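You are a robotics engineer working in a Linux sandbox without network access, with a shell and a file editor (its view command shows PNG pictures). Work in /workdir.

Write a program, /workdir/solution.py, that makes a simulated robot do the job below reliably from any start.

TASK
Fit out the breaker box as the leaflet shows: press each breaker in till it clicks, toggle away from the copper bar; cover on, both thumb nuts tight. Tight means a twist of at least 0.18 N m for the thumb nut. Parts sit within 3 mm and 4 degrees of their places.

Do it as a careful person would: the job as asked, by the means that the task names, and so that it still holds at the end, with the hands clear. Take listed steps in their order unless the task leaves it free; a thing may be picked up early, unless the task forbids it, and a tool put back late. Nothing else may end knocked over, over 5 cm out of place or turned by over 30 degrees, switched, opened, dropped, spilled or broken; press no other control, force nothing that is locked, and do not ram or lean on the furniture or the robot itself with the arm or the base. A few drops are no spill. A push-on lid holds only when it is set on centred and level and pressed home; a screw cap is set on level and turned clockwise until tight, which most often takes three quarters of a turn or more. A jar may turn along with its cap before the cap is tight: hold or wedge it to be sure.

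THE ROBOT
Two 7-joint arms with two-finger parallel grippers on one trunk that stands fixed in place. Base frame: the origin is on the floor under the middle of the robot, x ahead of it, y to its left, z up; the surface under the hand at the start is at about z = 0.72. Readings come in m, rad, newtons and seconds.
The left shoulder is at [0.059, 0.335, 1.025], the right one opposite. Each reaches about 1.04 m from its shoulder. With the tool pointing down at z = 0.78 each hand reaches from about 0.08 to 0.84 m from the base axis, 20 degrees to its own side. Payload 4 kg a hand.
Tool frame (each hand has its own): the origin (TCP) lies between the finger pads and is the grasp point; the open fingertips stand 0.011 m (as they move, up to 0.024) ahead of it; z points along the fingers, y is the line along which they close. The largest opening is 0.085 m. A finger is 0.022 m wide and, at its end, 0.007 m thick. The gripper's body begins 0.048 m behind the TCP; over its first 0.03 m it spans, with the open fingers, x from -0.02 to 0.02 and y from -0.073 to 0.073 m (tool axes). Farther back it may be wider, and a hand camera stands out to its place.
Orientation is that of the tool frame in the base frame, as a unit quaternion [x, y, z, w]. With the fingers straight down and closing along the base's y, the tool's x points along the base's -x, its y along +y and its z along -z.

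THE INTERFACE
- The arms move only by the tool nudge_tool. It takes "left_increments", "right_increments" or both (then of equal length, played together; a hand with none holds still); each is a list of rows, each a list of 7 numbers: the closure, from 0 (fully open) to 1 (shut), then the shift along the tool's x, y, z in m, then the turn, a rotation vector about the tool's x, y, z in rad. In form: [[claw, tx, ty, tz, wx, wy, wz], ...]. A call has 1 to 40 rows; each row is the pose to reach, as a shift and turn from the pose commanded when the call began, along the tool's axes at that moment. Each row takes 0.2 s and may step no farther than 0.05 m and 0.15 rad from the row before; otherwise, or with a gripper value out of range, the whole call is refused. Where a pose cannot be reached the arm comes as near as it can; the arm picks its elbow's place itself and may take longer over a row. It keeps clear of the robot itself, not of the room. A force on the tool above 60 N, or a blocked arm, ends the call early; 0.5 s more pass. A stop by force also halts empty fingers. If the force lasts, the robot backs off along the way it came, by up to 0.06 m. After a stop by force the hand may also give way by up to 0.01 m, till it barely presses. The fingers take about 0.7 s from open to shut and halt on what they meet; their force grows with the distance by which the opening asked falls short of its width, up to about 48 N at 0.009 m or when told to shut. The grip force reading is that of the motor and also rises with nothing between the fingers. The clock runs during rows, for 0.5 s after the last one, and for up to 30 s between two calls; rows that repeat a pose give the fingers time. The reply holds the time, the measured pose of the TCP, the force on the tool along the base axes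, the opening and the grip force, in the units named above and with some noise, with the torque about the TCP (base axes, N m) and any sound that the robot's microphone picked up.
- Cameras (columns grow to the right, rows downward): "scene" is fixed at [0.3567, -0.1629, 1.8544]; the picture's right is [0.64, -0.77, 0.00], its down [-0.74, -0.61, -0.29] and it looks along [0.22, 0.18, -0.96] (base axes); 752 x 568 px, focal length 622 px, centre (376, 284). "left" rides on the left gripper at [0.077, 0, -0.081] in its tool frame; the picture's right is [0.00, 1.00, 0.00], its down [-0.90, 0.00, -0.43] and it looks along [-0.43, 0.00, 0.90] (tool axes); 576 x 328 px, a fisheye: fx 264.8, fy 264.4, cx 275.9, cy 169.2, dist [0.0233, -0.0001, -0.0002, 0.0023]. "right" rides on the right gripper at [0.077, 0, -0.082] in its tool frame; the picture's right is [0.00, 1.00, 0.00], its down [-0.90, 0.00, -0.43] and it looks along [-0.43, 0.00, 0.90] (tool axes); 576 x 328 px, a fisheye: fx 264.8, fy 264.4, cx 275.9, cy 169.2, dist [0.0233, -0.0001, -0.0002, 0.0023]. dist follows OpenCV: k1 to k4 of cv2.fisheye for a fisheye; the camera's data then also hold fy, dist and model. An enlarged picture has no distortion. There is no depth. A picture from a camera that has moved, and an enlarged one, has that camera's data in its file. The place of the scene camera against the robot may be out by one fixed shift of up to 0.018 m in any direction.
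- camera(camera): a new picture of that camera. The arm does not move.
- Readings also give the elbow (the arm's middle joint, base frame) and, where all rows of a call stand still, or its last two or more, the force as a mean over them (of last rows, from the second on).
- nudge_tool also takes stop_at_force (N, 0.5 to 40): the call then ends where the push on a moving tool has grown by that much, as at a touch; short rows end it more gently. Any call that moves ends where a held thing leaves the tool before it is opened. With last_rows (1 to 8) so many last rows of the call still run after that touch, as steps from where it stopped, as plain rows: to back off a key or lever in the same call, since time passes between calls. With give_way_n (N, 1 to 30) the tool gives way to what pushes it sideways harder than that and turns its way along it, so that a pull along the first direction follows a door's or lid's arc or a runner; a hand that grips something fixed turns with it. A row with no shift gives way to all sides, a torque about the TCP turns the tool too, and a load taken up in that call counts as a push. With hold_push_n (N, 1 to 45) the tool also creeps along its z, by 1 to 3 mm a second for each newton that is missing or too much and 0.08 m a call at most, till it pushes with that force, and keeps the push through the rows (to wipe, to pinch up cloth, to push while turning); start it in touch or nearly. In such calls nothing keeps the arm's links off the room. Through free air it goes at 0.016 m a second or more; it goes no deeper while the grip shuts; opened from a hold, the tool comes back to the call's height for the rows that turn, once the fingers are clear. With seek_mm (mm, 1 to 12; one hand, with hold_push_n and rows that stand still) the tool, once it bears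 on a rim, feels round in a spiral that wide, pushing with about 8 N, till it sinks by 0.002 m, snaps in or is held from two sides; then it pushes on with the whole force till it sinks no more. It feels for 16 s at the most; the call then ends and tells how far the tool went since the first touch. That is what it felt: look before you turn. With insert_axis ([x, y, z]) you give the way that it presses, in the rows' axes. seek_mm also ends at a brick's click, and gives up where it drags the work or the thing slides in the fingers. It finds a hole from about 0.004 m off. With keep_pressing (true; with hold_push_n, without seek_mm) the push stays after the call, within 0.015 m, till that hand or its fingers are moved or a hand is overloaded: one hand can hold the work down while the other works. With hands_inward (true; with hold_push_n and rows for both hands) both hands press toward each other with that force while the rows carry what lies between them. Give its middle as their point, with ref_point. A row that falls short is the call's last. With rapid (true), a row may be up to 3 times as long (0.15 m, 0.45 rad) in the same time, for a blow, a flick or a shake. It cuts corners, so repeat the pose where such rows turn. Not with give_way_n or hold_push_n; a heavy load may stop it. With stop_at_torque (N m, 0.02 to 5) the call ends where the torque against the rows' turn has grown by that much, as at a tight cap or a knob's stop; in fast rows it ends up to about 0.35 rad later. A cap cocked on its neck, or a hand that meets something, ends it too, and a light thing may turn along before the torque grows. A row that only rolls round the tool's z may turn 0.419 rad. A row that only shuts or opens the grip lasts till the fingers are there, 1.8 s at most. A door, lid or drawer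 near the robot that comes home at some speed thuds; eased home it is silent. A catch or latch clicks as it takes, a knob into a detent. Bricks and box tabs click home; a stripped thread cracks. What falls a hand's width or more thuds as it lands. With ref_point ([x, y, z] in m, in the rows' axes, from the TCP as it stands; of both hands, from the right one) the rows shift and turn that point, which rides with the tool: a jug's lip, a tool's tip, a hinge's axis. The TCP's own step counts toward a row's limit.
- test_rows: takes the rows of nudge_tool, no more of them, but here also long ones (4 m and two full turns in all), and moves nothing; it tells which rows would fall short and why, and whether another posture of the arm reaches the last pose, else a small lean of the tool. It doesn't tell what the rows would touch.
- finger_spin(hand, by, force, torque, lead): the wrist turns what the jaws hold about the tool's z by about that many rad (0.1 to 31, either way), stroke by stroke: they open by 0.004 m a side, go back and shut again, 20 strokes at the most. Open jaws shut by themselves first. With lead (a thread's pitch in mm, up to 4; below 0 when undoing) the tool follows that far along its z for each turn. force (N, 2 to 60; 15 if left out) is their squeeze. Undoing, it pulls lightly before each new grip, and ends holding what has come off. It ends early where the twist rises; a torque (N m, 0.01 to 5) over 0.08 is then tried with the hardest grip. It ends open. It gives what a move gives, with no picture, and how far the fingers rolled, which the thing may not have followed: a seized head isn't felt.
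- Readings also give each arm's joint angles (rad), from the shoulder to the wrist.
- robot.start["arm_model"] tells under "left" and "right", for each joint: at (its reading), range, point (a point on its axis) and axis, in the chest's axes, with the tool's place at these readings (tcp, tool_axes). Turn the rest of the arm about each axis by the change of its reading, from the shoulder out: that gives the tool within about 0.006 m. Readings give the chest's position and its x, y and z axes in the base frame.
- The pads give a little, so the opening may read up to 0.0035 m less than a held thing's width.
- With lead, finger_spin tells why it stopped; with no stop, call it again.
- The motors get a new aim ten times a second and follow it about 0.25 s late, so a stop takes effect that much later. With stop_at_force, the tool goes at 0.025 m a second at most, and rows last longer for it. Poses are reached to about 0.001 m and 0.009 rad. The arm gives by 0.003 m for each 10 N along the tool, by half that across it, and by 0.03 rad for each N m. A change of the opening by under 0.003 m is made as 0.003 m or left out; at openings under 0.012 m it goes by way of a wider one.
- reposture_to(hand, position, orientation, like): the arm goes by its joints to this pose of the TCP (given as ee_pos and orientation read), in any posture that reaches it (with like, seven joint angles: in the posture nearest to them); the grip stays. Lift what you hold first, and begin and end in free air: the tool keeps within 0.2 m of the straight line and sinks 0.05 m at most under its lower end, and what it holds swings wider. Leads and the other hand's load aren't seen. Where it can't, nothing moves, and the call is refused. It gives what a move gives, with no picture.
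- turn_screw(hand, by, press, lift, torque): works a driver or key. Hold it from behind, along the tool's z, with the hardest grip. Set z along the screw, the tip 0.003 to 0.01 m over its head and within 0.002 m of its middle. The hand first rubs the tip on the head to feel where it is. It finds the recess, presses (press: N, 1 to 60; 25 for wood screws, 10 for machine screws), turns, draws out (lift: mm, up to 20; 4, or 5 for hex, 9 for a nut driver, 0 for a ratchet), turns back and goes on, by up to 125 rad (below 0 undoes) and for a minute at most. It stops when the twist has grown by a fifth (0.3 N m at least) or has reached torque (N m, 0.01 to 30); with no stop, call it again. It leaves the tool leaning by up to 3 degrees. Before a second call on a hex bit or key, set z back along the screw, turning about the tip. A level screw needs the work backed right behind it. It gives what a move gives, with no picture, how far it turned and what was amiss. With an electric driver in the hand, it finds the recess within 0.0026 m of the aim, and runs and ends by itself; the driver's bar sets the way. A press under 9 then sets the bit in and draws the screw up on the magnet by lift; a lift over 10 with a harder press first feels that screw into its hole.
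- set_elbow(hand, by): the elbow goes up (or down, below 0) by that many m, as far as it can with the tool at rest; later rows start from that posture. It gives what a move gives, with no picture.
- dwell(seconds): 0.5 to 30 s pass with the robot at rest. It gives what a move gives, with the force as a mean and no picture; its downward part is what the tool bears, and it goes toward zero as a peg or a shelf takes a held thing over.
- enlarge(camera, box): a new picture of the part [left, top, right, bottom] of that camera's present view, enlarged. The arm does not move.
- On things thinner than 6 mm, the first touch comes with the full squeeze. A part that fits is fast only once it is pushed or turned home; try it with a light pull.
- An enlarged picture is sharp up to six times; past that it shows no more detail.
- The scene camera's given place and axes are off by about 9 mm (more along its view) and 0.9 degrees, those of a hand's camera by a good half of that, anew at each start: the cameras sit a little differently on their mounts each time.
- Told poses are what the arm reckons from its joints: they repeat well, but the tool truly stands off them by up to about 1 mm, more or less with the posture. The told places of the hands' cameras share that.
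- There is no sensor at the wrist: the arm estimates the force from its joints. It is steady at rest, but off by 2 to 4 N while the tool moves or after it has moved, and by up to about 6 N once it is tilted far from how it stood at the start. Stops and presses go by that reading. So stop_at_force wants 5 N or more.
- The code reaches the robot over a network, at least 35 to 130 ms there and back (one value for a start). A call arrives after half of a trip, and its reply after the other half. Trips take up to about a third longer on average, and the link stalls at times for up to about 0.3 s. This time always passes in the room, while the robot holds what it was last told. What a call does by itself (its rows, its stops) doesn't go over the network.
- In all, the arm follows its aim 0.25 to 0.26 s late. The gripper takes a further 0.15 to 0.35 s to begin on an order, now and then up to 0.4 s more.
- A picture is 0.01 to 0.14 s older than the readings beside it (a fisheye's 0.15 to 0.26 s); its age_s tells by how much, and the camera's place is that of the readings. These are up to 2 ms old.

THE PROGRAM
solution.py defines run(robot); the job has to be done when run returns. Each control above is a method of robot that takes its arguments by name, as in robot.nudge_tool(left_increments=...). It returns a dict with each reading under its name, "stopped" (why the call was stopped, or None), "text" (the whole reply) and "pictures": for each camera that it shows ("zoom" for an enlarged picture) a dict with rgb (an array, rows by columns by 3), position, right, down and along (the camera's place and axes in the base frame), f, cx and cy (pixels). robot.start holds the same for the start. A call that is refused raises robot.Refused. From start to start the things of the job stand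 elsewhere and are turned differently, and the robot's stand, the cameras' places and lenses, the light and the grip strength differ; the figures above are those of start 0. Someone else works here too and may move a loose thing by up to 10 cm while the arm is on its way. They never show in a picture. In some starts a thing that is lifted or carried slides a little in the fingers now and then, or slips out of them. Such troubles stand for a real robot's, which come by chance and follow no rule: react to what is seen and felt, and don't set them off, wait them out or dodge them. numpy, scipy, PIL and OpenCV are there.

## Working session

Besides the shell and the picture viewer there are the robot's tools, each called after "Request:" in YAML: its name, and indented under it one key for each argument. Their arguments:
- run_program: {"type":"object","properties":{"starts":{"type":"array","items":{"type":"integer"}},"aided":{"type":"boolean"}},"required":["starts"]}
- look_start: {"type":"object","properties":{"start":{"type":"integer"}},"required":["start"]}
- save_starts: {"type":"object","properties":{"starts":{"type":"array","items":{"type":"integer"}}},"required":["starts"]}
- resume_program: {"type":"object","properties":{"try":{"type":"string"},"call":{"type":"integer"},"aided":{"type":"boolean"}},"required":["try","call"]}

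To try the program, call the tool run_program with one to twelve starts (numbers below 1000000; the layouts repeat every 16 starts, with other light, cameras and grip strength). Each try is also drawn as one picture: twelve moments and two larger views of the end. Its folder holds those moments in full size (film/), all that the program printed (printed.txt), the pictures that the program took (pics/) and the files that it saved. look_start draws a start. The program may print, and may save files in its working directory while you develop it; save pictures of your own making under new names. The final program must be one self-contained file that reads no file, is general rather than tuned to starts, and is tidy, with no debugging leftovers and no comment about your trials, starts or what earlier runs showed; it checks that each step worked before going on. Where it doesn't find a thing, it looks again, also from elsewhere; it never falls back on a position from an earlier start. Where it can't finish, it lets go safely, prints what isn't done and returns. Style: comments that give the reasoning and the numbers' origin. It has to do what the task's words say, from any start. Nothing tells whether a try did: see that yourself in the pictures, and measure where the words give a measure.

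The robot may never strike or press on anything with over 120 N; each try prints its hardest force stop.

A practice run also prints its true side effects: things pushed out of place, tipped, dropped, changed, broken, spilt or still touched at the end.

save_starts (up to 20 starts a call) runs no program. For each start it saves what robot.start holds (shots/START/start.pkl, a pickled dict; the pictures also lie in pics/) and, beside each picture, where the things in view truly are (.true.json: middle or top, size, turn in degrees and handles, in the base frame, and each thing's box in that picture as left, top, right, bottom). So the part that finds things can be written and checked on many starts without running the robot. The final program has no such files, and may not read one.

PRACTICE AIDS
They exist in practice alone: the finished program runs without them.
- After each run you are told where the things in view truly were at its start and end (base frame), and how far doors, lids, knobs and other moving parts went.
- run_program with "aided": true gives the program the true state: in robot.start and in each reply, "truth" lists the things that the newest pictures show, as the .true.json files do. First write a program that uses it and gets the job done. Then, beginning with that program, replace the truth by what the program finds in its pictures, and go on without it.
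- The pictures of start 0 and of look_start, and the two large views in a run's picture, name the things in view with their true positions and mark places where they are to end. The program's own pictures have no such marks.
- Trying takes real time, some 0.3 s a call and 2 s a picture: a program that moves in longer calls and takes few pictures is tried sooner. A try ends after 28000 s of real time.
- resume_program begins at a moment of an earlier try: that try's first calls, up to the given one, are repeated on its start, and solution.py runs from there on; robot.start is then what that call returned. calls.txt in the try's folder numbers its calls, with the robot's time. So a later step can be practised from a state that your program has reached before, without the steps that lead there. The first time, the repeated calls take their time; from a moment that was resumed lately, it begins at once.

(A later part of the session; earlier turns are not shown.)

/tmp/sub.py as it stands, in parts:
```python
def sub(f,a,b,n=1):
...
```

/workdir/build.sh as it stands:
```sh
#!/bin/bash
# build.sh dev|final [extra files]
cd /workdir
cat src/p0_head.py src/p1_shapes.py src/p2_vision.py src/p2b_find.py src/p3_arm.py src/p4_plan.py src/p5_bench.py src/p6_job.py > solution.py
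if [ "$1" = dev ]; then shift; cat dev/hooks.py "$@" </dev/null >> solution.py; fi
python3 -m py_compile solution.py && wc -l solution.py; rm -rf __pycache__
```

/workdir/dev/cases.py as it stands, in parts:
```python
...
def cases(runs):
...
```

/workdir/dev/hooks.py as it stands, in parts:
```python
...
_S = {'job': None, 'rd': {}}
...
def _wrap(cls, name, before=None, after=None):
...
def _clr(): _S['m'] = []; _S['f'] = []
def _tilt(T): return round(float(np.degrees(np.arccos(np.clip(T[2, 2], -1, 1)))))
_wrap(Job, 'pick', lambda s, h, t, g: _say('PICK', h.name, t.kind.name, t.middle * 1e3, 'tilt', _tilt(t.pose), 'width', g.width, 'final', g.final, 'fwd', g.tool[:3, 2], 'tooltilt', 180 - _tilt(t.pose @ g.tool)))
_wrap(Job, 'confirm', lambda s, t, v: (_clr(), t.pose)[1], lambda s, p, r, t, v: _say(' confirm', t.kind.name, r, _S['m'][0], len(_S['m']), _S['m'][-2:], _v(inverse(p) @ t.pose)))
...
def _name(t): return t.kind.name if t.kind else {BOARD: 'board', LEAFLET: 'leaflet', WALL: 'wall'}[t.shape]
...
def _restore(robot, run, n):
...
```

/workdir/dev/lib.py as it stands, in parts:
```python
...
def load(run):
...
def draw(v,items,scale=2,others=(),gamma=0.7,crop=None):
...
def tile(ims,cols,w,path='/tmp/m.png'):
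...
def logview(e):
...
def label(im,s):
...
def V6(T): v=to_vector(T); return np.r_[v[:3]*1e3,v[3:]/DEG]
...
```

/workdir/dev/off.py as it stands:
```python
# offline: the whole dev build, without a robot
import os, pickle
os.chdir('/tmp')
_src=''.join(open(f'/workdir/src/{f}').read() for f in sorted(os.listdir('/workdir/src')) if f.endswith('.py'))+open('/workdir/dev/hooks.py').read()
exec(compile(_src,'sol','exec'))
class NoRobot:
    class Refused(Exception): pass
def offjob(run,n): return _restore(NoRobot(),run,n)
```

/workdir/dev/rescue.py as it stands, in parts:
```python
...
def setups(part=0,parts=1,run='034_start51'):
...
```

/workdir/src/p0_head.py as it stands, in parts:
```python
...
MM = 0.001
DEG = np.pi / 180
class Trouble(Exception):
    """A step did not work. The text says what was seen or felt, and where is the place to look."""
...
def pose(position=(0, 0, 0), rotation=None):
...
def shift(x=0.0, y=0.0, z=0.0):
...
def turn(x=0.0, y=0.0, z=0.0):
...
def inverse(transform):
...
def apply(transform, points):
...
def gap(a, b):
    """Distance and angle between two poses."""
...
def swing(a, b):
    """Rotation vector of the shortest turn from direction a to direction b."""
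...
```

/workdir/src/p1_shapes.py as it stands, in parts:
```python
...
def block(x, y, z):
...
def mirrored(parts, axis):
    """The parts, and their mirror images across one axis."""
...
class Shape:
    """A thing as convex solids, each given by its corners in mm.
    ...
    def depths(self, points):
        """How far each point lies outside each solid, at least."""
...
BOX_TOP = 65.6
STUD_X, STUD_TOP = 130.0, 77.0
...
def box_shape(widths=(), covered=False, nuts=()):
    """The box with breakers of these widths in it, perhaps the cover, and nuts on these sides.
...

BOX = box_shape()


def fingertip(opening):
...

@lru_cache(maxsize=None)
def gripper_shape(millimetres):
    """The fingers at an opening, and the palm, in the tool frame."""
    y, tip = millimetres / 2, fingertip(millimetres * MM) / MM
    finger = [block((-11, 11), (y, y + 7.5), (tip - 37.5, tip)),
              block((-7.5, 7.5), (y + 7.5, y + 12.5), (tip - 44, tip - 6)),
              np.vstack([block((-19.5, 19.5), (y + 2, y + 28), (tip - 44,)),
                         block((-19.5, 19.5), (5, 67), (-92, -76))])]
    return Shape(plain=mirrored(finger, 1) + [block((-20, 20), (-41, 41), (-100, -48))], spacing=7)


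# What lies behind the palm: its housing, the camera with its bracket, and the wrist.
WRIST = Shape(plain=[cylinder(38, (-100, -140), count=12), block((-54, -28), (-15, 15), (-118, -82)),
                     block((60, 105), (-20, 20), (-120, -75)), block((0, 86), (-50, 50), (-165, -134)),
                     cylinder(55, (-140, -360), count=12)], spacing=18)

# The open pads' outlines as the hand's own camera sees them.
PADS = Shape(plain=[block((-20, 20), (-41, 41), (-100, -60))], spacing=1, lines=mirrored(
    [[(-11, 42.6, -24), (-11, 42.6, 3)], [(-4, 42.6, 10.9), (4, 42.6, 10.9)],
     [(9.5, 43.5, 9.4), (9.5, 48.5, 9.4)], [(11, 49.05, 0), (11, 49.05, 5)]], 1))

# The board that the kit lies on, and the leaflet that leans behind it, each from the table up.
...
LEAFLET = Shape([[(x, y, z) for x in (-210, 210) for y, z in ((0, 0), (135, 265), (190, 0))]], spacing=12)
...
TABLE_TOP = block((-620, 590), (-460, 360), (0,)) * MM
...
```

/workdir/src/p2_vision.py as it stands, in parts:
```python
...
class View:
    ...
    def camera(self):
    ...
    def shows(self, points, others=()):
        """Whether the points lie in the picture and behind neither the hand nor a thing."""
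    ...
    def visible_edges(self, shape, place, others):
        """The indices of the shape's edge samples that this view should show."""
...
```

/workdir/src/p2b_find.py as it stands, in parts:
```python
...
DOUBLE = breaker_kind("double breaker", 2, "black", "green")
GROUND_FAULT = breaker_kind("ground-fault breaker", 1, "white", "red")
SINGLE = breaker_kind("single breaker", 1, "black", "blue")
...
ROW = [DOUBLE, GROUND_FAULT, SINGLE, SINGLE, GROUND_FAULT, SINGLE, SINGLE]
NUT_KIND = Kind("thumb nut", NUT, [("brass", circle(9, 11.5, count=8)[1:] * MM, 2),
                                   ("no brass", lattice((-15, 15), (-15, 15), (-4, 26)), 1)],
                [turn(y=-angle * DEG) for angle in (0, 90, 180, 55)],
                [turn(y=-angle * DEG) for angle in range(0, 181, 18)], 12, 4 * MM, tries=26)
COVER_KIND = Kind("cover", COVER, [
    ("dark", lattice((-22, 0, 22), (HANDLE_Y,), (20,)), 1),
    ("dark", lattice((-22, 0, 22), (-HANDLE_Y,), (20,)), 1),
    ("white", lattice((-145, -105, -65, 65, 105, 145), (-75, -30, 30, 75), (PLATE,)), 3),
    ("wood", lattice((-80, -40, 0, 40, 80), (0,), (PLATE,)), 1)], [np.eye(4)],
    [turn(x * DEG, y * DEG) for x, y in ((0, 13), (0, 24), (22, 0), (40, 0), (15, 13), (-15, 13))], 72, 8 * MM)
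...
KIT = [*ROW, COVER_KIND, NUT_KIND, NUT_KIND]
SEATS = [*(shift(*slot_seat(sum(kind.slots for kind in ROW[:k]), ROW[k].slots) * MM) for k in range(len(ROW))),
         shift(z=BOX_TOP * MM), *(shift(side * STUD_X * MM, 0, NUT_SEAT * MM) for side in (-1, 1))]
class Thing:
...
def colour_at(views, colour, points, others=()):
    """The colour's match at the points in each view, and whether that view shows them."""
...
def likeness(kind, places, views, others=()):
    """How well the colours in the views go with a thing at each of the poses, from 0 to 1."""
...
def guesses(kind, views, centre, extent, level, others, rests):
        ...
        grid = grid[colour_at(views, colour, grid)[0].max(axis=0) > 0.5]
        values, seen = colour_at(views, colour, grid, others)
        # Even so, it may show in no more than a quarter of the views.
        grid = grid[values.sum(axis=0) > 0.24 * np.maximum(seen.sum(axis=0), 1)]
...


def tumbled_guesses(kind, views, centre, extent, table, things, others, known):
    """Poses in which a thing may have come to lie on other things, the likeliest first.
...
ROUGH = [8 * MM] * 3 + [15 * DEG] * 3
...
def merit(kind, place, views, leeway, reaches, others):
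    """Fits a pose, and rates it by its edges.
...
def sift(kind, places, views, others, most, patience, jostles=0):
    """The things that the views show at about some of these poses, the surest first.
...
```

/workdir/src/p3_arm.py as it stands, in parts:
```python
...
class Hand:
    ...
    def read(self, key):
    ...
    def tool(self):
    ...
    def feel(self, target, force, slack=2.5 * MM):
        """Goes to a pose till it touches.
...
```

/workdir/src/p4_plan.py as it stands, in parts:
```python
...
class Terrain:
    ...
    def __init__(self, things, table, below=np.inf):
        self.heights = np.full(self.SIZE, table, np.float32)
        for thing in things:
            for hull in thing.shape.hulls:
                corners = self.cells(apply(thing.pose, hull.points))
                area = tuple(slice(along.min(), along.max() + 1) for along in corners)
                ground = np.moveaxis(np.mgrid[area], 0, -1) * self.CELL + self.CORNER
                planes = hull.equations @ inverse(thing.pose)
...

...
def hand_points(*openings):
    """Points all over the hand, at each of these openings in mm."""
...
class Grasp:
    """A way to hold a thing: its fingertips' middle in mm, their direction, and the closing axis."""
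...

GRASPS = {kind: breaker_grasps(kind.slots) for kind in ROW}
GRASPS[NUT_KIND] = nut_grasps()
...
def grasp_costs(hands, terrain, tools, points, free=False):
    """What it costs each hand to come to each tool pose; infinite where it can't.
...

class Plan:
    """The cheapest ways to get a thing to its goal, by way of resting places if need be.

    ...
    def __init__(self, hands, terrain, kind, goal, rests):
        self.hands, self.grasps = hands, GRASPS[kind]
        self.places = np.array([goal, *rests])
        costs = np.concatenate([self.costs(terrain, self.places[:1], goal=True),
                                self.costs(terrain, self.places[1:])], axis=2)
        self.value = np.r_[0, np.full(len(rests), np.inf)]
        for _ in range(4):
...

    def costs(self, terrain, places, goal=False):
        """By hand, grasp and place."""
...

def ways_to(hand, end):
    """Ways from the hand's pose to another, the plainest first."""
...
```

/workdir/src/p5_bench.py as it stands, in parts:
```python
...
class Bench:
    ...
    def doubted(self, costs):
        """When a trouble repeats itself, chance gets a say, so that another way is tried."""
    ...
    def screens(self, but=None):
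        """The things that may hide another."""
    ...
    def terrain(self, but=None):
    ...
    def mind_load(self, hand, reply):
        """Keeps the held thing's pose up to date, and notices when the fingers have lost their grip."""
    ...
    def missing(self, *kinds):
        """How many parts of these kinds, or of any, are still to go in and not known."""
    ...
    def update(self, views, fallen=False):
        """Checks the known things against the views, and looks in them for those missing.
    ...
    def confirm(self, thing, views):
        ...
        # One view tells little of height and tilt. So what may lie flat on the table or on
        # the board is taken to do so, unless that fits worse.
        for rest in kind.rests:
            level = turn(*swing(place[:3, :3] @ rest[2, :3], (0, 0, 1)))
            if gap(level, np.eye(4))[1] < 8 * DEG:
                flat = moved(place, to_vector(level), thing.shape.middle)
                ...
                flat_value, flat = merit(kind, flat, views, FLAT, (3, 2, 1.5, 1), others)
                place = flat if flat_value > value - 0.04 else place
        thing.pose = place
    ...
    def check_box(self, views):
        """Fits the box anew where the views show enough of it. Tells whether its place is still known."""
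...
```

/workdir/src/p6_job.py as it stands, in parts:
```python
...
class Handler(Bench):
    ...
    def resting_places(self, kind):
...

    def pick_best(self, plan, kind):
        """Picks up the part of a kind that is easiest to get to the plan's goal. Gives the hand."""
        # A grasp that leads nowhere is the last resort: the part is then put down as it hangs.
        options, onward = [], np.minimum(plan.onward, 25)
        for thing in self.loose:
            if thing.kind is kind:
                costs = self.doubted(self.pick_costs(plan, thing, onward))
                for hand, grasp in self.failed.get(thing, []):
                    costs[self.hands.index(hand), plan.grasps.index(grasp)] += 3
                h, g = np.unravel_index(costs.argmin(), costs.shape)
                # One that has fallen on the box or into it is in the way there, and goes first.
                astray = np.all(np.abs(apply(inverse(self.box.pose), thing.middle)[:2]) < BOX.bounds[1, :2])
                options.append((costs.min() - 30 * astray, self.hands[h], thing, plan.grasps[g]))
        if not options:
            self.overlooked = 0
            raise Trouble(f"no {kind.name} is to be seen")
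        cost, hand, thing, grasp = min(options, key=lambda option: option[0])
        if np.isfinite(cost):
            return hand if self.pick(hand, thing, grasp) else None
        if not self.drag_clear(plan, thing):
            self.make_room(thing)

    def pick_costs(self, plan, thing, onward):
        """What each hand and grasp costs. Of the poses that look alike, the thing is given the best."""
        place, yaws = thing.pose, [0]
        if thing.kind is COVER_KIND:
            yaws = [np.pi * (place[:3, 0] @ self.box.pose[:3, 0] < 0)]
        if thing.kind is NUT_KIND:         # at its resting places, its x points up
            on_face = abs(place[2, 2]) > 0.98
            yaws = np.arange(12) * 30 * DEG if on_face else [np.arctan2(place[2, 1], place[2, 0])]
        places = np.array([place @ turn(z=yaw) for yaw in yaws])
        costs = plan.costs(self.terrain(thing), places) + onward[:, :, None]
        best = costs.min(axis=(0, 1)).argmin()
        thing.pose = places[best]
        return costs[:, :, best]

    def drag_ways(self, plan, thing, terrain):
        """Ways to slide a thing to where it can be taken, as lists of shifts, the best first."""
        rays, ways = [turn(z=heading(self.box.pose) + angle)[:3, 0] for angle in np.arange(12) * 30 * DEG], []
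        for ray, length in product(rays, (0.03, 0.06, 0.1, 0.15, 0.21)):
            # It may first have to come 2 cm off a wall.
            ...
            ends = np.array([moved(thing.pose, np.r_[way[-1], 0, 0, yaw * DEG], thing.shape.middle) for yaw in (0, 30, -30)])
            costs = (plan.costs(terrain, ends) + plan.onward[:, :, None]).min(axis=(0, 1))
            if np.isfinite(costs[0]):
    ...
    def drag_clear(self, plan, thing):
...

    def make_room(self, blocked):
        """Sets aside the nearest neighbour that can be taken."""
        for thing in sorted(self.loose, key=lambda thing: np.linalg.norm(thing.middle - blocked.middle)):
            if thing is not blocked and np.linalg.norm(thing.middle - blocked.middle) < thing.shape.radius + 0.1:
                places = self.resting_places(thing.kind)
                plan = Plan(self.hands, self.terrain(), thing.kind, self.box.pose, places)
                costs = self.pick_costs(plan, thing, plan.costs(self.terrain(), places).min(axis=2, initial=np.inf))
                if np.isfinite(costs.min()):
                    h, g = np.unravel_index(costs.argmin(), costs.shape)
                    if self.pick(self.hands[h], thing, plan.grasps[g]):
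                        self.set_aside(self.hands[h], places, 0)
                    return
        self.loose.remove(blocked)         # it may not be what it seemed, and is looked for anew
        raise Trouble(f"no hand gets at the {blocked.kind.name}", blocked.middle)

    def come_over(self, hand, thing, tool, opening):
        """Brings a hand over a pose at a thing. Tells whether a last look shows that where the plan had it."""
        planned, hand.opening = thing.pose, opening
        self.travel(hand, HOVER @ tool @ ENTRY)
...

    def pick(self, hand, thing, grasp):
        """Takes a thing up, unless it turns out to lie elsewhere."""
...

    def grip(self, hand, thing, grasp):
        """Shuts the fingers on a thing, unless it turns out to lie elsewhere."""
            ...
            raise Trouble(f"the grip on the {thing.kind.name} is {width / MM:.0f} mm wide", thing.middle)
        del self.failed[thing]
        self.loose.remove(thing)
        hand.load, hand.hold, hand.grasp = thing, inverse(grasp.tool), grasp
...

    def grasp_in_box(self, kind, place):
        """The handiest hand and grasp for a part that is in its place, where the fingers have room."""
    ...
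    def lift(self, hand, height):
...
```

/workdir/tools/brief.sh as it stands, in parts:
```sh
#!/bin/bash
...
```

```bash
cd /workdir && cat /tmp/sub.py; cp -r src /tmp/src_before_odd; cat > /tmp/e1.py <<'EOF'
exec(open('/tmp/sub.py').read())
sub('src/p1_shapes.py','''BOX = box_shape()
''','''BOX = box_shape()
UNDER_TABS = Shape(plain=mirrored([block((114, 150), (-15.6, 15.6), (0, BOX_TOP))], 0))     # with 2 mm to spare
''')
sub('src/p4_plan.py','''GRASPS = {kind: breaker''','''@lru_cache(maxsize=None)
def odd_grasps(shape):
    """For a breaker in a tight spot: wherever the pads meet opposite faces on 70 mm2 or more (six skin points)."""
    grasps = []
    for axes, angle in product((np.roll(np.eye(3), k, axis=0) for k in range(3)), np.arange(24) * 15 * DEG):
        axes = turn(y=angle)[:3, :3] @ axes                    # across the pads, closing, forward
        x, y, z = axes @ shape.skin.T / MM
        for across, reach in product(np.arange(x.min(), x.max(), 6), (6, 10, 15, 22, 30)):
            aside = np.abs(x - across)
            tip = z[aside < 12.5].min() + reach
            between_pads = y[(aside < 12.5) & (z < tip + 1.5)]
            faces = between_pads.min(), between_pads.max()
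            first, second = (np.c_[x, z][(aside < 10) & (z < tip - 1) & (np.abs(y - face) < 1.2)] for face in faces)
            opposite = np.any(np.linalg.norm(first[:, None] - second, axis=2) < 2.6, axis=1).sum()
            if opposite >= 6 and np.ptp(faces) < 78 and z[aside < 22].min() > tip - 52:    # short of the palm
                grasps += [Grasp((across, np.mean(faces), tip) @ axes, axes[2], flip * axes[1],
                                 round(np.ptp(faces)), 16 / opposite, play=4.0) for flip in (1, -1)]
    return grasps


GRASPS = {kind: breaker''')
sub('src/p4_plan.py','''class Plan:
''','''def cost_table(hands, grasps, terrain, places, goal=False):
    """What it costs to hold a thing at these places, by hand, grasp and place."""
    costs = np.full((len(hands), len(grasps), len(places)), np.inf)
    for size in {(grasp.width, grasp.opening) for grasp in grasps if len(places)}:
        group = [k for k, grasp in enumerate(grasps) if (grasp.width, grasp.opening) == size and (grasp.final or not goal)]
        if group:
            tools = np.concatenate([places @ grasps[k].tool for k in group])
            found = grasp_costs(hands, terrain, tools, hand_points(*size), goal)
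            costs[:, group] = found.reshape(len(hands), len(group), len(places))
    return costs + np.array([grasp.cost for grasp in grasps])[:, None] / 2


class Plan:
''')
s=open('src/p4_plan.py').read()
a=s.index('    def costs(self, terrain, places, goal=False):'); b=s.index('def ways_to')
s=s[:a].rstrip()+'\n\n\n'+s[b:]
s=s.replace('''        self.hands, self.grasps = hands, GRASPS[kind]
        self.places = np.array([goal, *rests])
        costs = np.concatenate([self.costs(terrain, self.places[:1], goal=True),
                                self.costs(terrain, self.places[1:])], axis=2)
''','''        self.places = np.array([goal, *rests])
        costs = np.concatenate([cost_table(hands, GRASPS[kind], terrain, self.places[:1], goal=True),
                                cost_table(hands, GRASPS[kind], terrain, self.places[1:])], axis=2)
''')
open('src/p4_plan.py','w').write(s)

s=open('src/p6_job.py').read()
a=s.index('    def pick_best(self'); b=s.index('    def drag_ways(')
s=s[:a]+'''    def pick_best(self, plan, kind):
        """Picks up the part of a kind that is easiest to get to the plan's goal, or else works it free. Gives the hand."""
        things = [thing for thing in self.loose if thing.kind is kind]
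        if not things:
            self.overlooked = 0
            raise Trouble(f"no {kind.name} is to be seen")
        # A grasp that leads nowhere is the last resort: the part is then put down as it hangs.
        onward = np.minimum(plan.onward, 25)
        # One that has fallen on the box or into it is in the way there, and goes first.
        thing = min(list(filter(self.is_over_box, things)) or things,
                    key=lambda thing: self.pick_costs(thing, GRASPS[kind], onward).min())
        means = [lambda: self.try_grasps(thing, GRASPS[kind], onward),
                 lambda: kind in ROW and self.try_grasps(thing, odd_grasps(kind.shape)),
                 lambda: self.drag_clear(plan, thing)]
        first = len(self.failed.get(thing, ())) // 2 % len(means)      # each means gets two tries in turn
        if not any(attempt() for attempt in means[first:] + means[:first]):
            self.make_room(thing)
        return next((hand for hand in self.hands if hand.load is thing), None)

    def is_over_box(self, thing):
        return np.all(np.abs(apply(inverse(self.box.pose), thing.middle)[:2]) < BOX.bounds[1, :2])

    def pick_costs(self, thing, grasps, onward):
        """What each hand and grasp costs. Of the poses that look alike, the thing is given the best."""
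        place, yaws = thing.pose, [0]
        if thing.kind is COVER_KIND:
            yaws = [np.pi * (place[:3, 0] @ self.box.pose[:3, 0] < 0)]
        if thing.kind is NUT_KIND:         # at its resting places, its x points up
            on_face = abs(place[2, 2]) > 0.98
            yaws = np.arange(12) * 30 * DEG if on_face else [np.arctan2(place[2, 1], place[2, 0])]
        places = np.array([place @ turn(z=yaw) for yaw in yaws])
        costs = cost_table(self.hands, grasps, self.terrain(thing), places) + np.expand_dims(onward, -1)
        best = costs.min(axis=(0, 1)).argmin()
        thing.pose, costs = places[best], self.doubted(costs[:, :, best])
        for hand, failed in self.failed.get(thing, ()):
            alike = [np.all(np.less(gap(failed.tool, grasp.tool), (15 * MM, 25 * DEG))) for grasp in grasps]
            costs[self.hands.index(hand), alike] += 3
        return costs

    def try_grasps(self, thing, grasps, onward=0):
        """Goes for a thing with the best of these grasps. Tells whether any is within reach."""
        costs = self.pick_costs(thing, grasps, onward)
        h, g = np.unravel_index(costs.argmin(), costs.shape)
        if np.isfinite(costs[h, g]) and self.grip(self.hands[h], thing, grasps[g]):
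            self.take_up(self.hands[h])
        return np.isfinite(costs[h, g])

'''+s[b:]
s=s.replace("costs = (plan.costs(terrain, ends) + plan.onward[:, :, None]).min(axis=(0, 1))",
"costs = (cost_table(self.hands, GRASPS[thing.kind], terrain, ends) + plan.onward[:, :, None]).min(axis=(0, 1))")
a=s.index('    def make_room(self'); b=s.index('    def come_over(')
s=s[:a]+'''    def make_room(self, blocked):
        """Sets aside the nearest neighbour that can be taken, of those that come within 4 cm."""
        def distance(thing):
            return thing.shape.depths(apply(inverse(thing.pose) @ blocked.pose, blocked.shape.skin)).min()

        for thing in sorted(self.loose, key=distance):
            if thing is not blocked and distance(thing) < 0.04:
                places, grasps = self.resting_places(thing.kind), GRASPS[thing.kind]
                onward = cost_table(self.hands, grasps, self.terrain(), places).min(axis=2, initial=np.inf)
                if self.try_grasps(thing, grasps, onward):
                    for hand in self.hands:
                        if hand.load:
                            self.set_aside(hand, places, 0)
                    return
        self.loose.remove(blocked)         # it may not be what it seemed, and is looked for anew
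        raise Trouble(f"no hand gets at the {blocked.kind.name}", blocked.middle)

'''+s[b:]
a=s.index('    def pick(self'); b=s.index('    def grip(self')
s=s[:a]+s[b:]
s=s.replace('''    def grasp_in_box(self''','''    def take_up(self, hand):
        """Lifts what has just been gripped. From under a tab of the box it first comes out the way that rubs least."""
        def rub(step):
            depth = -min(self.box.shape.depths(both + share * step).min() for share in (0.33, 0.67, 1))
            return max(depth, 0) + 0.03 * np.linalg.norm(step[:2])

        thing, into_box = hand.load, inverse(self.box.pose)
        skin, height = apply(into_box @ thing.pose, thing.shape.skin), 35 * MM
        both = np.vstack([skin[::2], apply(into_box @ hand.commanded, gripper_shape(round(hand.grasp.width)).skin)])
        if self.is_over_box(thing):
            height = max(height, (STUD_TOP + 5) * MM - skin[:, 2].min())
        if UNDER_TABS.depths(skin).min() < 0:
            steps = [apply(turn(z=angle), (length, 0, rise)) * MM
                     for length, rise, angle in product((6, 12, 18, 26, 36), (2, 8, 16, 26), np.arange(12) * 30 * DEG)]
            step = min((step for step in steps if UNDER_TABS.depths(skin + step).min() > 0), key=rub, default=np.zeros(3))
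            self.mind_load(hand, hand.feel(shift(*self.box.pose[:3, :3] @ step) @ hand.commanded, 12))
            height -= step[2]
        self.lift(hand, height)
        self.check_hold(hand)

    def grasp_in_box(self''')
s=s.replace('''        del self.failed[thing]
        self.loose.remove(thing)''','''        del self.failed[thing]
        self.loose.remove(thing)''')
open('src/p6_job.py','w').write(s)

sub('src/p5_bench.py','''        # the board is taken to do so, unless that fits worse.
        for rest in kind.rests:
            level = turn(*swing(place[:3, :3] @ rest[2, :3], (0, 0, 1)))
            if gap(level, np.eye(4))[1] < 8 * DEG:''','''        # the board is taken to do so, unless that fits worse. A nut is too small to tell 10 degrees.
        lean, allowance = (13, 0.15) if kind is NUT_KIND else (8, 0.04)
        for rest in kind.rests:
            level = turn(*swing(place[:3, :3] @ rest[2, :3], (0, 0, 1)))
            if gap(level, np.eye(4))[1] < lean * DEG:''')
sub('src/p5_bench.py','flat_value > value - 0.04','flat_value > value - allowance')
sub('dev/hooks.py',"_wrap(Job, 'pick', lambda","_wrap(Job, 'grip', lambda")
sub('dev/hooks.py',"'final', g.final, 'fwd'","'final', g.final, 'ODD' * (g not in GRASPS[t.kind]), 'fwd'")
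EOF
python3 /tmp/e1.py && grep -n "plan\.\|\.pick(" src/*.py; cat > /tmp/r4.py <<'EOF'
exec(open('/workdir/dev/rescue.py').read())
t0=time.time(); print([len(odd_grasps(k.shape)) for k in (DOUBLE,GROUND_FAULT,SINGLE)],time.time()-t0)
bad={r[0] for p in (0,1) for r in pickle.load(open(f'/tmp/res{p}.pkl','rb')) if not r[2]}
o=[]
for i,k,job,t,plan,m in setups(int(sys.argv[1]),2):
    if i not in bad: continue
    t0=time.time(); c=job.pick_costs(t,odd_grasps(t.shape),0); o.append((i,round(c.min(),1),round(time.time()-t0,1)))
print(np.array(o).T)
EOF
export OMP_NUM_THREADS=1 OPENBLAS_NUM_THREADS=1; time (python3 /tmp/r4.py 0 > /tmp/o0 & python3 /tmp/r4.py 1 > /tmp/o1; wait); cat /tmp/o0 /tmp/o1
```

```text
def sub(f,a,b,n=1):
    f='/workdir/'+f; s=open(f).read(); assert s.count(a)>=1,(f,a); open(f,'w').write(s.replace(a,b) if n==0 else s.replace(a,b,n))
src/p6_job.py:45:                self.set_aside(hand, plan.places[1:], plan.value[1:])
src/p6_job.py:55:        onward = np.minimum(plan.onward, 25)
src/p6_job.py:108:            costs = (cost_table(self.hands, GRASPS[thing.kind], terrain, ends) + plan.onward[:, :, None]).min(axis=(0, 1))
[5260, 4318, 4424] 1.4233510494232178
[[ 24.   32.   68.   80.   82.   94.  110.  118.  130.  134.  150.  158.  172.  192.  214.  228.  230.  240.  242.  256.  258. ]
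 [  0.8   0.7   0.4   1.    inf   0.5   0.5   0.4   0.9   0.7   0.4   0.9   1.5   0.3   0.9   1.2   0.6   0.3   0.7   1.1   2. ]
 [  0.5   0.3   0.4   0.4   0.1   0.5   0.6   0.8   0.2   0.3   0.2   0.3   0.4   0.4   0.4   0.2   0.6   0.7   0.3   0.3   0.3]]
[5260, 4318, 4424] 1.4136476516723633
[[  9.   43.   47.   53.   55.   61.   67.   73.   81.  103.  115.  137.  149.  167.  187.  193.  209.  211.  225.  249.  267. ]
 [  0.8   1.    0.4   1.4   0.3   0.9   2.6   0.8   1.    3.7   0.4   0.8   0.4   0.2   0.3   0.6   1.    0.3   0.5   1.    0.6]
 [  0.7   0.2   0.6   0.3   0.6   0.5   0.2   0.4   0.2   0.3   0.7   0.4   0.8   0.7   0.7   0.3   0.4   0.7   0.6   0.2   0.5]]
real	0m30.102s
user	0m58.169s
sys	0m0.327s
```

```bash
cd /workdir && sed -n '750,756p' runs/033_start100/calls.txt | cut -c1-120; grep "SNAP 876" runs/033_start105/log.txt; sed -n '874,880p' runs/033_start105/calls.txt | cut -c1-120; cat /tmp/x1.py
cat > /tmp/x2.py <<'EOF'
def _after_drop(robot, run, n, steps=1):
    job = _restore(robot, run, n); _S['limit'] = n + 500
    first = job.steps[0][1]; flag = []
    def step():
        if not flag:
            flag.append(1); raise Trouble('dropped', job.hands[0].tool[:3, 3] if abs(job.hands[0].tool[1, 3]) < abs(job.hands[1].tool[1, 3]) else job.hands[1].tool[:3, 3])
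        first()
    job.steps[0] = (job.steps[0][0], step)
    for _ in range(steps):
        if job.steps and job.insist(job.steps[0][1]): job.steps.pop(0)
    job.finish(); print('left', len(job.steps))
EOF
cp /tmp/x2.py dev/after.py; echo "def _test(robot): _after_drop(robot, '033_start100', 752)" > /tmp/x3.py; ./build.sh dev dev/after.py /tmp/x3.py
```

```text
750 1714.2 s nudge_tool
751 1716.0 s nudge_tool
752 1717.8 s nudge_tool
753 1719.8 s nudge_tool
754 1719.9 s enlarge
755 1723.1 s nudge_tool
756 1723.2 s enlarge
 2111.7 SNAP 876 dropped
874 2108.3 s enlarge
875 2109.7 s nudge_tool
876 2111.7 s nudge_tool
877 2113.0 s nudge_tool
878 2114.8 s nudge_tool
879 2114.9 s enlarge
880 2117.2 s nudge_tool
def _test(robot):
    job=_restore(robot,'028_start37',160); h=job.hands[0]
    h.readings.update({k:v for k,v in robot.start.items() if k!='pictures'}); h.commanded=h.tool; h.opening=0
    job.loose.remove(min(job.loose,key=lambda t:np.linalg.norm(t.middle-[.393,-.248,.756])))
    job.take_stock(np.array([.595,-.006,.867]))
    job.insist(job.steps[0][1])
    job.finish()
2265 solution.py
```

Request:
resume_program:
  try: "033_start100"
  call: 752

```text
start 100: the program ran to its end; ended at 1875 s after 66 calls; force stops 0; side effects: none; picture: runs/035_start100/film.png
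truly, at the start (base frame, m): breaker cover middle [0.595, -0.31, 0.753], turned -90.0 degrees; double breaker middle [0.488, 0.417, 0.757], turned -130.0 degrees; ground-fault breaker middle [0.787, 0.284, 0.744], turned 65.0 degrees; single breaker middle [0.662, 0.338, 0.744], turned 108.0 degrees; single breaker middle [0.466, 0.191, 0.742], turned -180.0 degrees; ground-fault breaker middle [0.452, 0.289, 0.739], turned 180.0 degrees; single breaker middle [0.615, 0.427, 0.744], turned -168.0 degrees; single breaker middle [0.779, 0.366, 0.744], turned -7.0 degrees; thumb nut middle [0.754, 0.085, 0.74], turned 48.0 degrees; thumb nut middle [0.715, -0.259, 0.74], turned 124.0 degrees; breaker box middle [0.595, 0.03, 0.771], turned -90.0 degrees; breaker box kit board middle [0.64, -0.01, 0.73], turned -90.0 degrees
truly, at the end (base frame, m): breaker cover middle [0.595, -0.31, 0.753], turned -90.0 degrees; double breaker middle [0.595, 0.106, 0.782], turned -90.0 degrees; ground-fault breaker middle [0.595, -0.008, 0.782], turned -90.0 degrees; single breaker middle [0.233, 0.079, 0.732], turned -88.0 degrees; single breaker middle [0.595, 0.043, 0.782], turned -91.0 degrees; ground-fault breaker middle [0.595, 0.068, 0.782], turned -90.0 degrees; single breaker middle [0.595, 0.018, 0.782], turned -90.0 degrees; single breaker middle [0.779, 0.366, 0.744], turned -8.0 degrees; thumb nut middle [0.754, 0.085, 0.74], turned 48.0 degrees; thumb nut middle [0.715, -0.259, 0.74], turned 124.0 degrees
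Trouble: dropped.
left 5
```

```bash
cd /workdir; tools/brief.sh 035_start100 "PICK|TROUBLE|STOCK |UNWIND|FAST|Error|PUT_DOWN|SET_ASIDE|DRAG|MAKE_ROOM|END|hold|confirm|sf" 200 | head -70
```

```text
 1725.2 confirm cover True 0.8 2 [0.8, 0.8] [ 0.3 -0.7 2.3 -0. -0. 0.1]
 1725.2 confirm thumb nut True 0.96 88 [0.97, 0.95] [-1.8 -0. 1.1 -0. -0. -0.3]
 1725.2 confirm single breaker False 0.53 75 [0.21, 0.38] [ 0. 0. 0. 0. -0. 0.]
 1725.2 STOCK [('sin', [779, 367, 745], 90), ('cov', [593, -311, 755], 0), ('thu', [712, -259, 742], 0), ('thu', [754, 86, 740], 0)] missing ['ground-fault breaker', 'single breaker']
 1734.2 confirm cover True 0.81 2 [0.81, 0.81] [-0. -0. 0. -0. 0. -0.]
 1734.2 confirm thumb nut True 0.96 79 [0.97, 0.95] [-0. 0.1 0.1 -0. 0. -0.3]
 1734.2 confirm ground-fault breaker True 0.82 1 [0.82] [ 0.5 -0. 0.1 -0. -0.6 -0.1]
 1734.2 STOCK {'fallen': True} [('sin', [779, 367, 745], 90), ('cov', [593, -311, 755], 0), ('thu', [712, -259, 742], 0), ('thu', [754, 86, 740], 0), ('gro', [595, -46, 774], 113)] missing ['single br
 1763.7 confirm cover True 0.88 2 [0.88, 0.82] [-0.1 -0.4 0.1 -0.5 -0.2 -0.2]
 1763.7 confirm thumb nut True 0.7 93 [0.76, 0.77] [ 6.5 -12.3 -7.8 -0. 0. -3.2]
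 1763.7 confirm thumb nut True 1.0 57 [0.99, 1.0] [ 1.4 3.4 -0.1 -0. -0. 0.1]
 1763.7 confirm ground-fault breaker True 0.87 1 [0.87] [-1.1 0.2 -0.2 -0.1 0.7 -0.1]
 1763.7 confirm single breaker True 0.9 2 [0.9, 0.89] [ 0. -0.2 0.1 0. -0.6 -0.5]
 1763.7 STOCK {'fallen': True} [('sin', [779, 367, 745], 90), ('cov', [593, -311, 755], 1), ('thu', [718, -272, 734], 0), ('thu', [753, 83, 740], 0), ('gro', [595, -46, 773], 113), ('sin', [231, 78, 7
 1763.7 PICK left ground-fault breaker [594.8 -45.7 773.1] tilt 113 width 74 final False ODD fwd [-1. 0. 0.3] tooltilt 22
 1776.5 confirm ground-fault breaker True 0.89 1 [0.89] [ 2.5 -2.3 0.8 -0.3 -1.5 1.2]
 1786.8 #775 pic 7 l check_hold g
 1786.8 hold True 0.93 0.93 1 [ 0.1 -0. 1.9 -0.2 -0.2 -0.1]
 1786.8 SET_ASIDE 28.1
 1791.4 #777 pic 8 l check_hold g
 1791.4 hold True 0.88 0.88 1 [-0.3 -0. 2. -0.3 0.4 -0.2]
 1796.8 PICK left ground-fault breaker [383.7 -8.7 731.7] tilt 90 width 40 final False fwd [-0.8 -0. -0.6] tooltilt 35
 1802.2 confirm ground-fault breaker True 0.91 2 [0.91, 0.92] [ 0.7 -0.4 0.6 -0. 0. 0. ]
 1811.7 #788 pic 10 l check_hold g
 1811.7 hold True 0.98 0.98 1 [ 0.1 -0.1 0. 0.1 -0.4 -0.1]
 1811.7 SET_ASIDE 30.9
 1816.5 #790 pic 11 l check_hold g
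 1816.5 hold True 0.97 0.97 1 [ 0. -0.1 0. 0.1 -0.4 -0.2]
 1822.0 PICK right ground-fault breaker [384.1 111.3 756.8] tilt 0 width 40 final True fwd [ 0. 0. -1.] tooltilt 0
 1834.0 confirm ground-fault breaker True 0.89 2 [0.89, 0.89] [-2.8 -1. 0.9 -0. 0. -0.4]
 1843.3 #803 pic 13 r check_hold g
 1843.3 hold True 0.91 0.91 1 [ 0.8 0. 0.3 0. -0.4 -0.2]
 1848.3 hold True 0.91 0.91 1 [ 0.8 0.1 0.2 0. -0.5 -0.2]
 1852.1 hold True 0.91 0.91 1 [ 0.8 0.1 0.2 0. -0.4 -0.3]
 1856.9 #810 nudge_ r {'hold_push_n': 14} p [594.7 -7. 821.2] F [-3.5 -2.2 12.8] w 39.9 
 1859.1 #811 nudge_ r {'hold_push_n': 22} p [594.7 -7.3 820.4] F [-4.9 -3.8 19.9] w 39.9 {'heard': 'snap'} 
 1861.7 #812 nudge_ r {'hold_push_n': 2} p [594.6 -7.3 820.5] F [2. 0.9 0.7] w 39.9 
 1874.5 END cpu 34.157107604
```

```bash
cd /workdir && echo "def _test(robot): _after_drop(robot, '033_start105', 876)" > /tmp/x3.py; ./build.sh dev dev/after.py /tmp/x3.py
```

```text
2265 solution.py
```

Request:
resume_program:
  try: "033_start105"
  call: 876

```text
start 105: the program ran to its end; ended at 2267 s after 64 calls; force stops 0; side effects: breaker single on the floor; picture: runs/036_start105/film.png
truly, at the start (base frame, m): breaker cover middle [0.595, -0.21, 0.753], turned -90.0 degrees; double breaker middle [0.582, 0.359, 0.757], turned 141.0 degrees; ground-fault breaker middle [0.751, 0.148, 0.744], turned 13.0 degrees; single breaker middle [0.725, 0.376, 0.744], turned 165.0 degrees; single breaker middle [0.61, 0.449, 0.744], turned -68.0 degrees; ground-fault breaker middle [0.751, 0.595, 0.74], turned 90.0 degrees; single breaker middle [0.521, 0.463, 0.744], turned -98.0 degrees; single breaker middle [0.75, 0.478, 0.744], turned 24.0 degrees; thumb nut middle [0.777, -0.297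, 0.74], turned -60.0 degrees; thumb nut middle [0.71, -0.062, 0.74], turned -58.0 degrees; breaker box middle [0.595, 0.13, 0.771], turned -90.0 degrees; breaker box kit board middle [0.639, 0.09, 0.73], turned -90.0 degrees
truly, at the end (base frame, m): breaker cover middle [0.595, -0.21, 0.753], turned -90.0 degrees; double breaker middle [0.595, 0.206, 0.782], turned -90.0 degrees; ground-fault breaker middle [0.595, 0.092, 0.782], turned -90.0 degrees; single breaker middle [0.595, 0.117, 0.782], turned -90.0 degrees; single breaker middle [0.276, 0.486, 0.012], turned 154.0 degrees; ground-fault breaker middle [0.595, 0.168, 0.782], turned -90.0 degrees; single breaker middle [0.595, 0.143, 0.782], turned -90.0 degrees; single breaker middle [0.75, 0.478, 0.744], turned 24.0 degrees; thumb nut middle [0.777, -0.297, 0.74], turned -60.0 degrees; thumb nut middle [0.71, -0.062, 0.74], turned -58.0 degrees
Trouble: dropped.
left 5
```

```bash
cd /workdir; tools/brief.sh 036_start105 "PICK|TROUBLE|STOCK |UNWIND|FAST|Error|PUT_DOWN|SET_ASIDE|DRAG|MAKE_ROOM|END|hold |stop_at_force': (12|20)" 330 | head -30; echo; grep -E "DROP|STOCK " runs/033_start105/log.txt | grep -v TAKE_ | awk '$1<2112' | sed 's/  */ /g; s/\[(.*)\] missing/missing/' | cut -c1-110 | tail -22
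```

```text
 2113.1 #877 nudge_ l {'stop_at_force': 20} p [590.3 97.3 920.1] F [-2.3 0.2 0.7] w 85.2 
 2119.5 STOCK [('sin', [749, 480, 744], 90), ('cov', [596, -209, 754], 0), ('thu', [777, -296, 740], 0), ('thu', [711, -61, 740], 0), ('sin', [810, -9, 788], 153)] missing ['ground-fault breaker']
 2128.6 STOCK {'fallen': True} [('sin', [749, 480, 744], 90), ('cov', [596, -209, 754], 0), ('thu', [777, -296, 740], 0), ('thu', [711, -61, 740], 0), ('sin', [810, -9, 788], 153), ('gro', [595, 41, 764], 91)] missing []
 2128.6 PICK left ground-fault breaker [595.3 41.1 763.7] tilt 91 width 40 final False fwd [ 1. -0. -0.] tooltilt 3
 2161.3 #891 nudge_ l {'stop_at_force': 12} p [602.1 30.5 804.7] F [-1.3 0.3 -1.5] w 40.1 
 2163.6 #892 nudge_ l {'stop_at_force': 20} p [602.6 29.8 843.8] F [-1.3 -0.3 -1.9] w 40.1 
 2163.6 #893 pic 4 l check_hold g
 2163.6 hold True 0.9 0.9 1 [-0.1 -0.1 1.2 -0. 2.5 0.1]
 2163.6 SET_ASIDE 25.9
 2171.7 #896 pic 5 l check_hold g
 2171.7 hold True 0.75 0.75 1 [-0.3 -0.1 1.4 -0.1 2.7 0.2]
 2177.4 PICK right ground-fault breaker [ 384.2 -149. 732. ] tilt 90 width 74 final False fwd [ 0.8 -0. -0.6] tooltilt 35
 2199.7 #908 nudge_ r {'stop_at_force': 20} p [ 383.2 -151. 775.6] F [-0.7 0.2 -1.5] w 73.9 
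 2199.7 #909 pic 7 r check_hold g
 2199.7 hold True 0.94 0.94 1 [-1.1 -0. 0.2 -0. -0. -0. ]
 2199.7 SET_ASIDE 29.2
 2205.1 #911 pic 8 r check_hold g
 2205.1 hold True 0.92 0.92 1 [-1.1 -0. 0.3 -0. -0. -0.1]
 2210.7 PICK left ground-fault breaker [384.7 -29. 757.1] tilt 0 width 40 final True fwd [ 0. 0. -1.] tooltilt 0
 2233.2 #923 nudge_ l {'stop_at_force': 20} p [385.5 -27.1 830.8] F [-1.4 -0.1 -0.4] w 40.1 
 2233.2 #924 pic 10 l check_hold g
 2233.2 hold True 0.76 0.76 1 [-0.6 -0.1 0.1 -0. 0. -0.1]
 2238.2 hold True 0.93 0.93 1 [-0.5 -0. -0.2 -0. 0.1 -0.1]
 2242.1 hold True 0.94 0.94 1 [-0.6 -0. -0.1 -0. 0.4 -0.2]
 2259.1 #937 nudge_ l {'stop_at_force': 20} p [594.9 92.8 920.6] F [-1.2 0.2 0.8] w 54.5 
 2266.9 END cpu 33.321817312

 1089.6 STOCK missing []
 1115.3 STOCK missing []
 1141.5 STOCK missing []
 1167.5 STOCK missing []
 1187.7 STOCK missing []
 1209.4 STOCK missing []
 1230.4 STOCK missing []
 1250.0 STOCK missing []
 1276.7 STOCK missing []
 1301.0 DROP ground-fault breaker offset [-18.4 -23.4 95.5]
 1308.1 STOCK missing ['ground-fault breaker']
 1315.2 STOCK {'fallen': True} missing []
 1480.0 DROP single breaker offset [-30.2 15.1 94.3]
 1487.2 STOCK missing ['single breaker']
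 1503.3 STOCK {'fallen': True} missing []
 1670.1 DROP single breaker offset [-101.7 73.2 94.9]
 1678.2 STOCK missing ['single breaker']
 1692.8 STOCK {'fallen': True} missing ['single breaker']
 1745.0 STOCK {'fallen': False} missing ['single breaker']
 1810.5 STOCK {'fallen': False} missing ['single breaker']
 1877.2 STOCK {'fallen': True} missing []
 2109.7 DROP ground-fault breaker offset [-4.4 3.9 87.1]
```

```bash
cd /workdir && cat > /tmp/e2.py <<'EOF'
exec(open('/tmp/sub.py').read())
sub('src/p2b_find.py','''    values, seen = colour_at(views, colour, grid, others)
    for (k, view), place in product''','''    for thing in things:
        if thing.shape is LEAFLET:         # its pictures show the parts too
            grid = grid[LEAFLET.depths(apply(inverse(thing.pose), grid))[:, 0] > 12 * MM]
    values, seen = colour_at(views, colour, grid, others)
    for (k, view), place in product''')
EOF
python3 /tmp/e2.py; cat > /tmp/t29.py <<'EOF'
exec(open('/workdir/dev/cases.py').read())
want=set(map(int,sys.argv[2:])); ims=[]
for run,n,job,idx,L in cases(sys.argv[1:2]):
    if n not in want: continue
    vs=[logview(L[i]) for i in idx]; kind=next(k for k in set(KIT) if job.missing(k))
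    job.look_round=lambda *a,**k:[]
    adm=job.admit
    def admit(t,v):
        pts=apply(t.pose,t.shape.skin[::20]); print('  candidate',t.kind.name,(t.middle*1e3).round(),[round(x.shows(pts,job.screens()).mean(),2) for x in v]); adm(t,v)
    job.admit=admit
    old=list(job.loose); t0=time.time(); job.update(vs,fallen=True); new=[t for t in job.loose if t not in old]
    tr={tuple(t['centre']) for i in idx for t in L[i]['truth'] or [] if t['name'].endswith(kind.name)}
    tr=[c for c in tr if all(np.linalg.norm(t.middle-c)>0.02 for t in old) and not (abs(c[2]-.782)<.001 and abs(c[0]-job.box.pose[0,3])<.002)]
    print(run,n,idx,kind.name,round(time.time()-t0),[(t.middle*1e3).round() for t in new],'truth',tr,flush=True)
    ims+=[label(draw(v,[],1),f'{run[-3:]} {n}') for v in vs]
if ims: tile(ims,6,260,'/tmp/m_%s.png'%sys.argv[1][-3:])
EOF
export OMP_NUM_THREADS=1 OPENBLAS_NUM_THREADS=1; time (python3 /tmp/t29.py 033_start100 412 > /tmp/o0 2>&1 & python3 /tmp/t29.py 033_start110 687 1049 1110 1154 > /tmp/o1 2>&1; wait); cat /tmp/o0 /tmp/o1
```

```text
033_start100 412 [134, 135, 136] single breaker 23 [] truth [(0.585, 0.04, 0.79)]
033_start110 687 [200, 201, 202] ground-fault breaker 23 [] truth [(0.533, 0.005, 0.792)]
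033_start110 1049 [346, 347, 348] single breaker 22 [] truth [(0.596, -0.084, 0.783)]
033_start110 1110 [359, 360, 361] single breaker 21 [] truth [(0.59, -0.113, 0.79)]
033_start110 1154 [370, 371, 372] cover 18 [] truth [(0.455, 0.002, 0.776)]
real	1m30.802s
user	1m52.726s
sys	0m1.326s
```

```bash
cd /workdir && cat > /tmp/t30.py <<'EOF'
exec(open('/workdir/dev/cases.py').read())
want=set(map(int,sys.argv[2:]))
for run,n,job,idx,L in cases(sys.argv[1:2]):
    if n not in want: continue
    vs=[logview(L[i]) for i in idx]; kind=next(k for k in set(KIT) if job.missing(k))
    job.check_box(vs)
    eyes=np.array([v.camera[:2,3] for v in vs]); top=apply(job.board.pose,TABLE_TOP)[:,:2]
    low,high=np.clip([eyes.min(0)-.3,eyes.max(0)+.3],top.min(0),top.max(0))
    known=[t.pose for t in job.loose if t.kind is kind]+[job.box.pose@s for o,s in zip(KIT[:job.fitted],SEATS) if o is kind]
    P=tumbled_guesses(kind,vs,(low+high)/2,(high-low)/2,job.table,job.things(),job.screens(),known)
    mark=kind.paints[0][1].mean(0); M=np.round((P[:,:3,:3]@mark+P[:,:3,3])*1e3); u,c=np.unique(M,axis=0,return_counts=True)
    print(n,kind.name,job.fitted,len(P),[(a.tolist(),b) for a,b in zip(u,c)])
    _clr(); r=sift(kind,P,vs,job.screens(),1,150,14); print('  ',[(t.middle*1e3).round() for t in r],sorted(_S['m'])[-4:])
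EOF
export OMP_NUM_THREADS=1 OPENBLAS_NUM_THREADS=1; time (python3 /tmp/t30.py 033_start100 412 > /tmp/o0 2>&1 & python3 /tmp/t30.py 033_start110 687 1049 1110 > /tmp/o1 2>&1; wait); cat /tmp/o0 /tmp/o1
```

```text
412 single breaker 2 833 [([581.0, 42.0, 880.0], np.int64(216)), ([582.0, 44.0, 824.0], np.int64(617))]
   [] [0.42, 0.42, 0.43, 0.43]
687 ground-fault breaker 4 208 [([501.0, -14.0, 796.0], np.int64(7)), ([524.0, 16.0, 823.0], np.int64(200)), ([559.0, 76.0, 876.0], np.int64(1))]
   [] [0.38, 0.39, 0.4, 0.4]
1049 single breaker 5 1102 [([585.0, -84.0, 815.0], np.int64(656)), ([591.0, -89.0, 832.0], np.int64(446))]
   [] [0.37, 0.37, 0.37, 0.37]
1110 single breaker 6 689 [([586.0, -109.0, 824.0], np.int64(689))]
   [] [0.35, 0.35, 0.38, 0.4]
real	0m58.699s
user	1m16.664s
sys	0m0.744s
```

View /tmp/m_110.png

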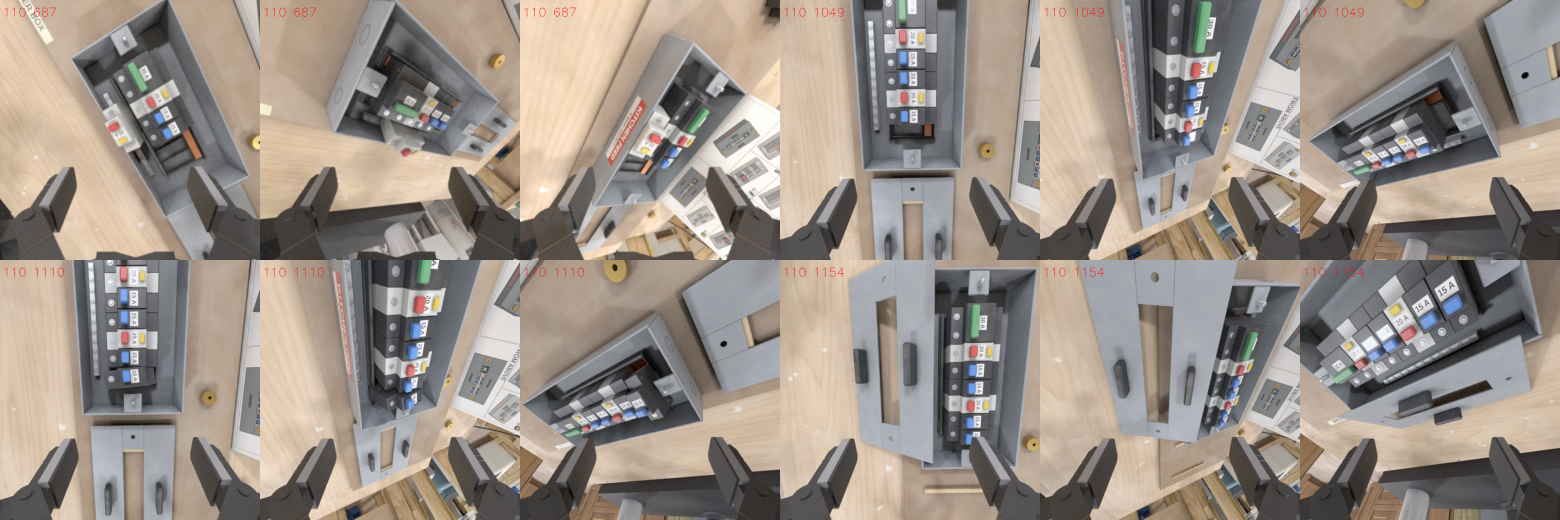

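```bash
cd /workdir && cat > /tmp/t31.py <<'EOF'
exec(open('/workdir/dev/cases.py').read())
for run,n,job,idx,L in cases(['033_start110']):
    if n not in (1049,1110): continue
    vs=[logview(L[i]) for i in idx]; kind=SINGLE
    b0=job.box.pose; job.check_box(vs); print(V6(inverse(b0)@job.box.pose) if 'V6' in globals() else '')
    T=job.box.pose@SEATS[job.fitted]@shift(z=0.002 if n==1049 else 0.008); t=Thing(kind,T); O=job.screens()
    print([_name(o) for o in O],[round(v.shows(apply(T,t.shape.skin[::20]),O).mean(),2) for v in vs])
    for V in ([vs[0]],[vs[1]],[vs[2]],vs):
        _clr(); r=merit(kind,T,V,ROUGH,(4,3,2,1.5,1.5),O); print(round(r[0],2),_S['f'],likeness(kind,r[1][None],V,O),[len(v.visible_edges(t.shape,T,O)) for v in V])
EOF
python3 /tmp/t31.py
```

```text
[ 0.18  0.12  0.    0.    0.   -0.02]
['box', 'leaflet', 'wall', 'single breaker', 'cover', 'thumb nut', 'thumb nut'] [np.float64(1.0), np.float64(0.45), np.float64(1.0)]
0.76 [0.76] [0.99] [124]
0.79 [0.79] [0.69] [122]
0.8 [0.8] [0.98] [200]
0.74 [0.74] [0.97] [124, 122, 200]
[ 0.19  0.09  0.    0.    0.   -0.08]
['box', 'leaflet', 'wall', 'cover', 'thumb nut', 'thumb nut'] [np.float64(1.0), np.float64(0.49), np.float64(0.96)]
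0.54 [0.54] [0.96] [124]
0.36 [0.36] [0.82] [131]
0.54 [0.54] [0.98] [175]
0.36 [0.36] [0.96] [124, 131, 175]
```

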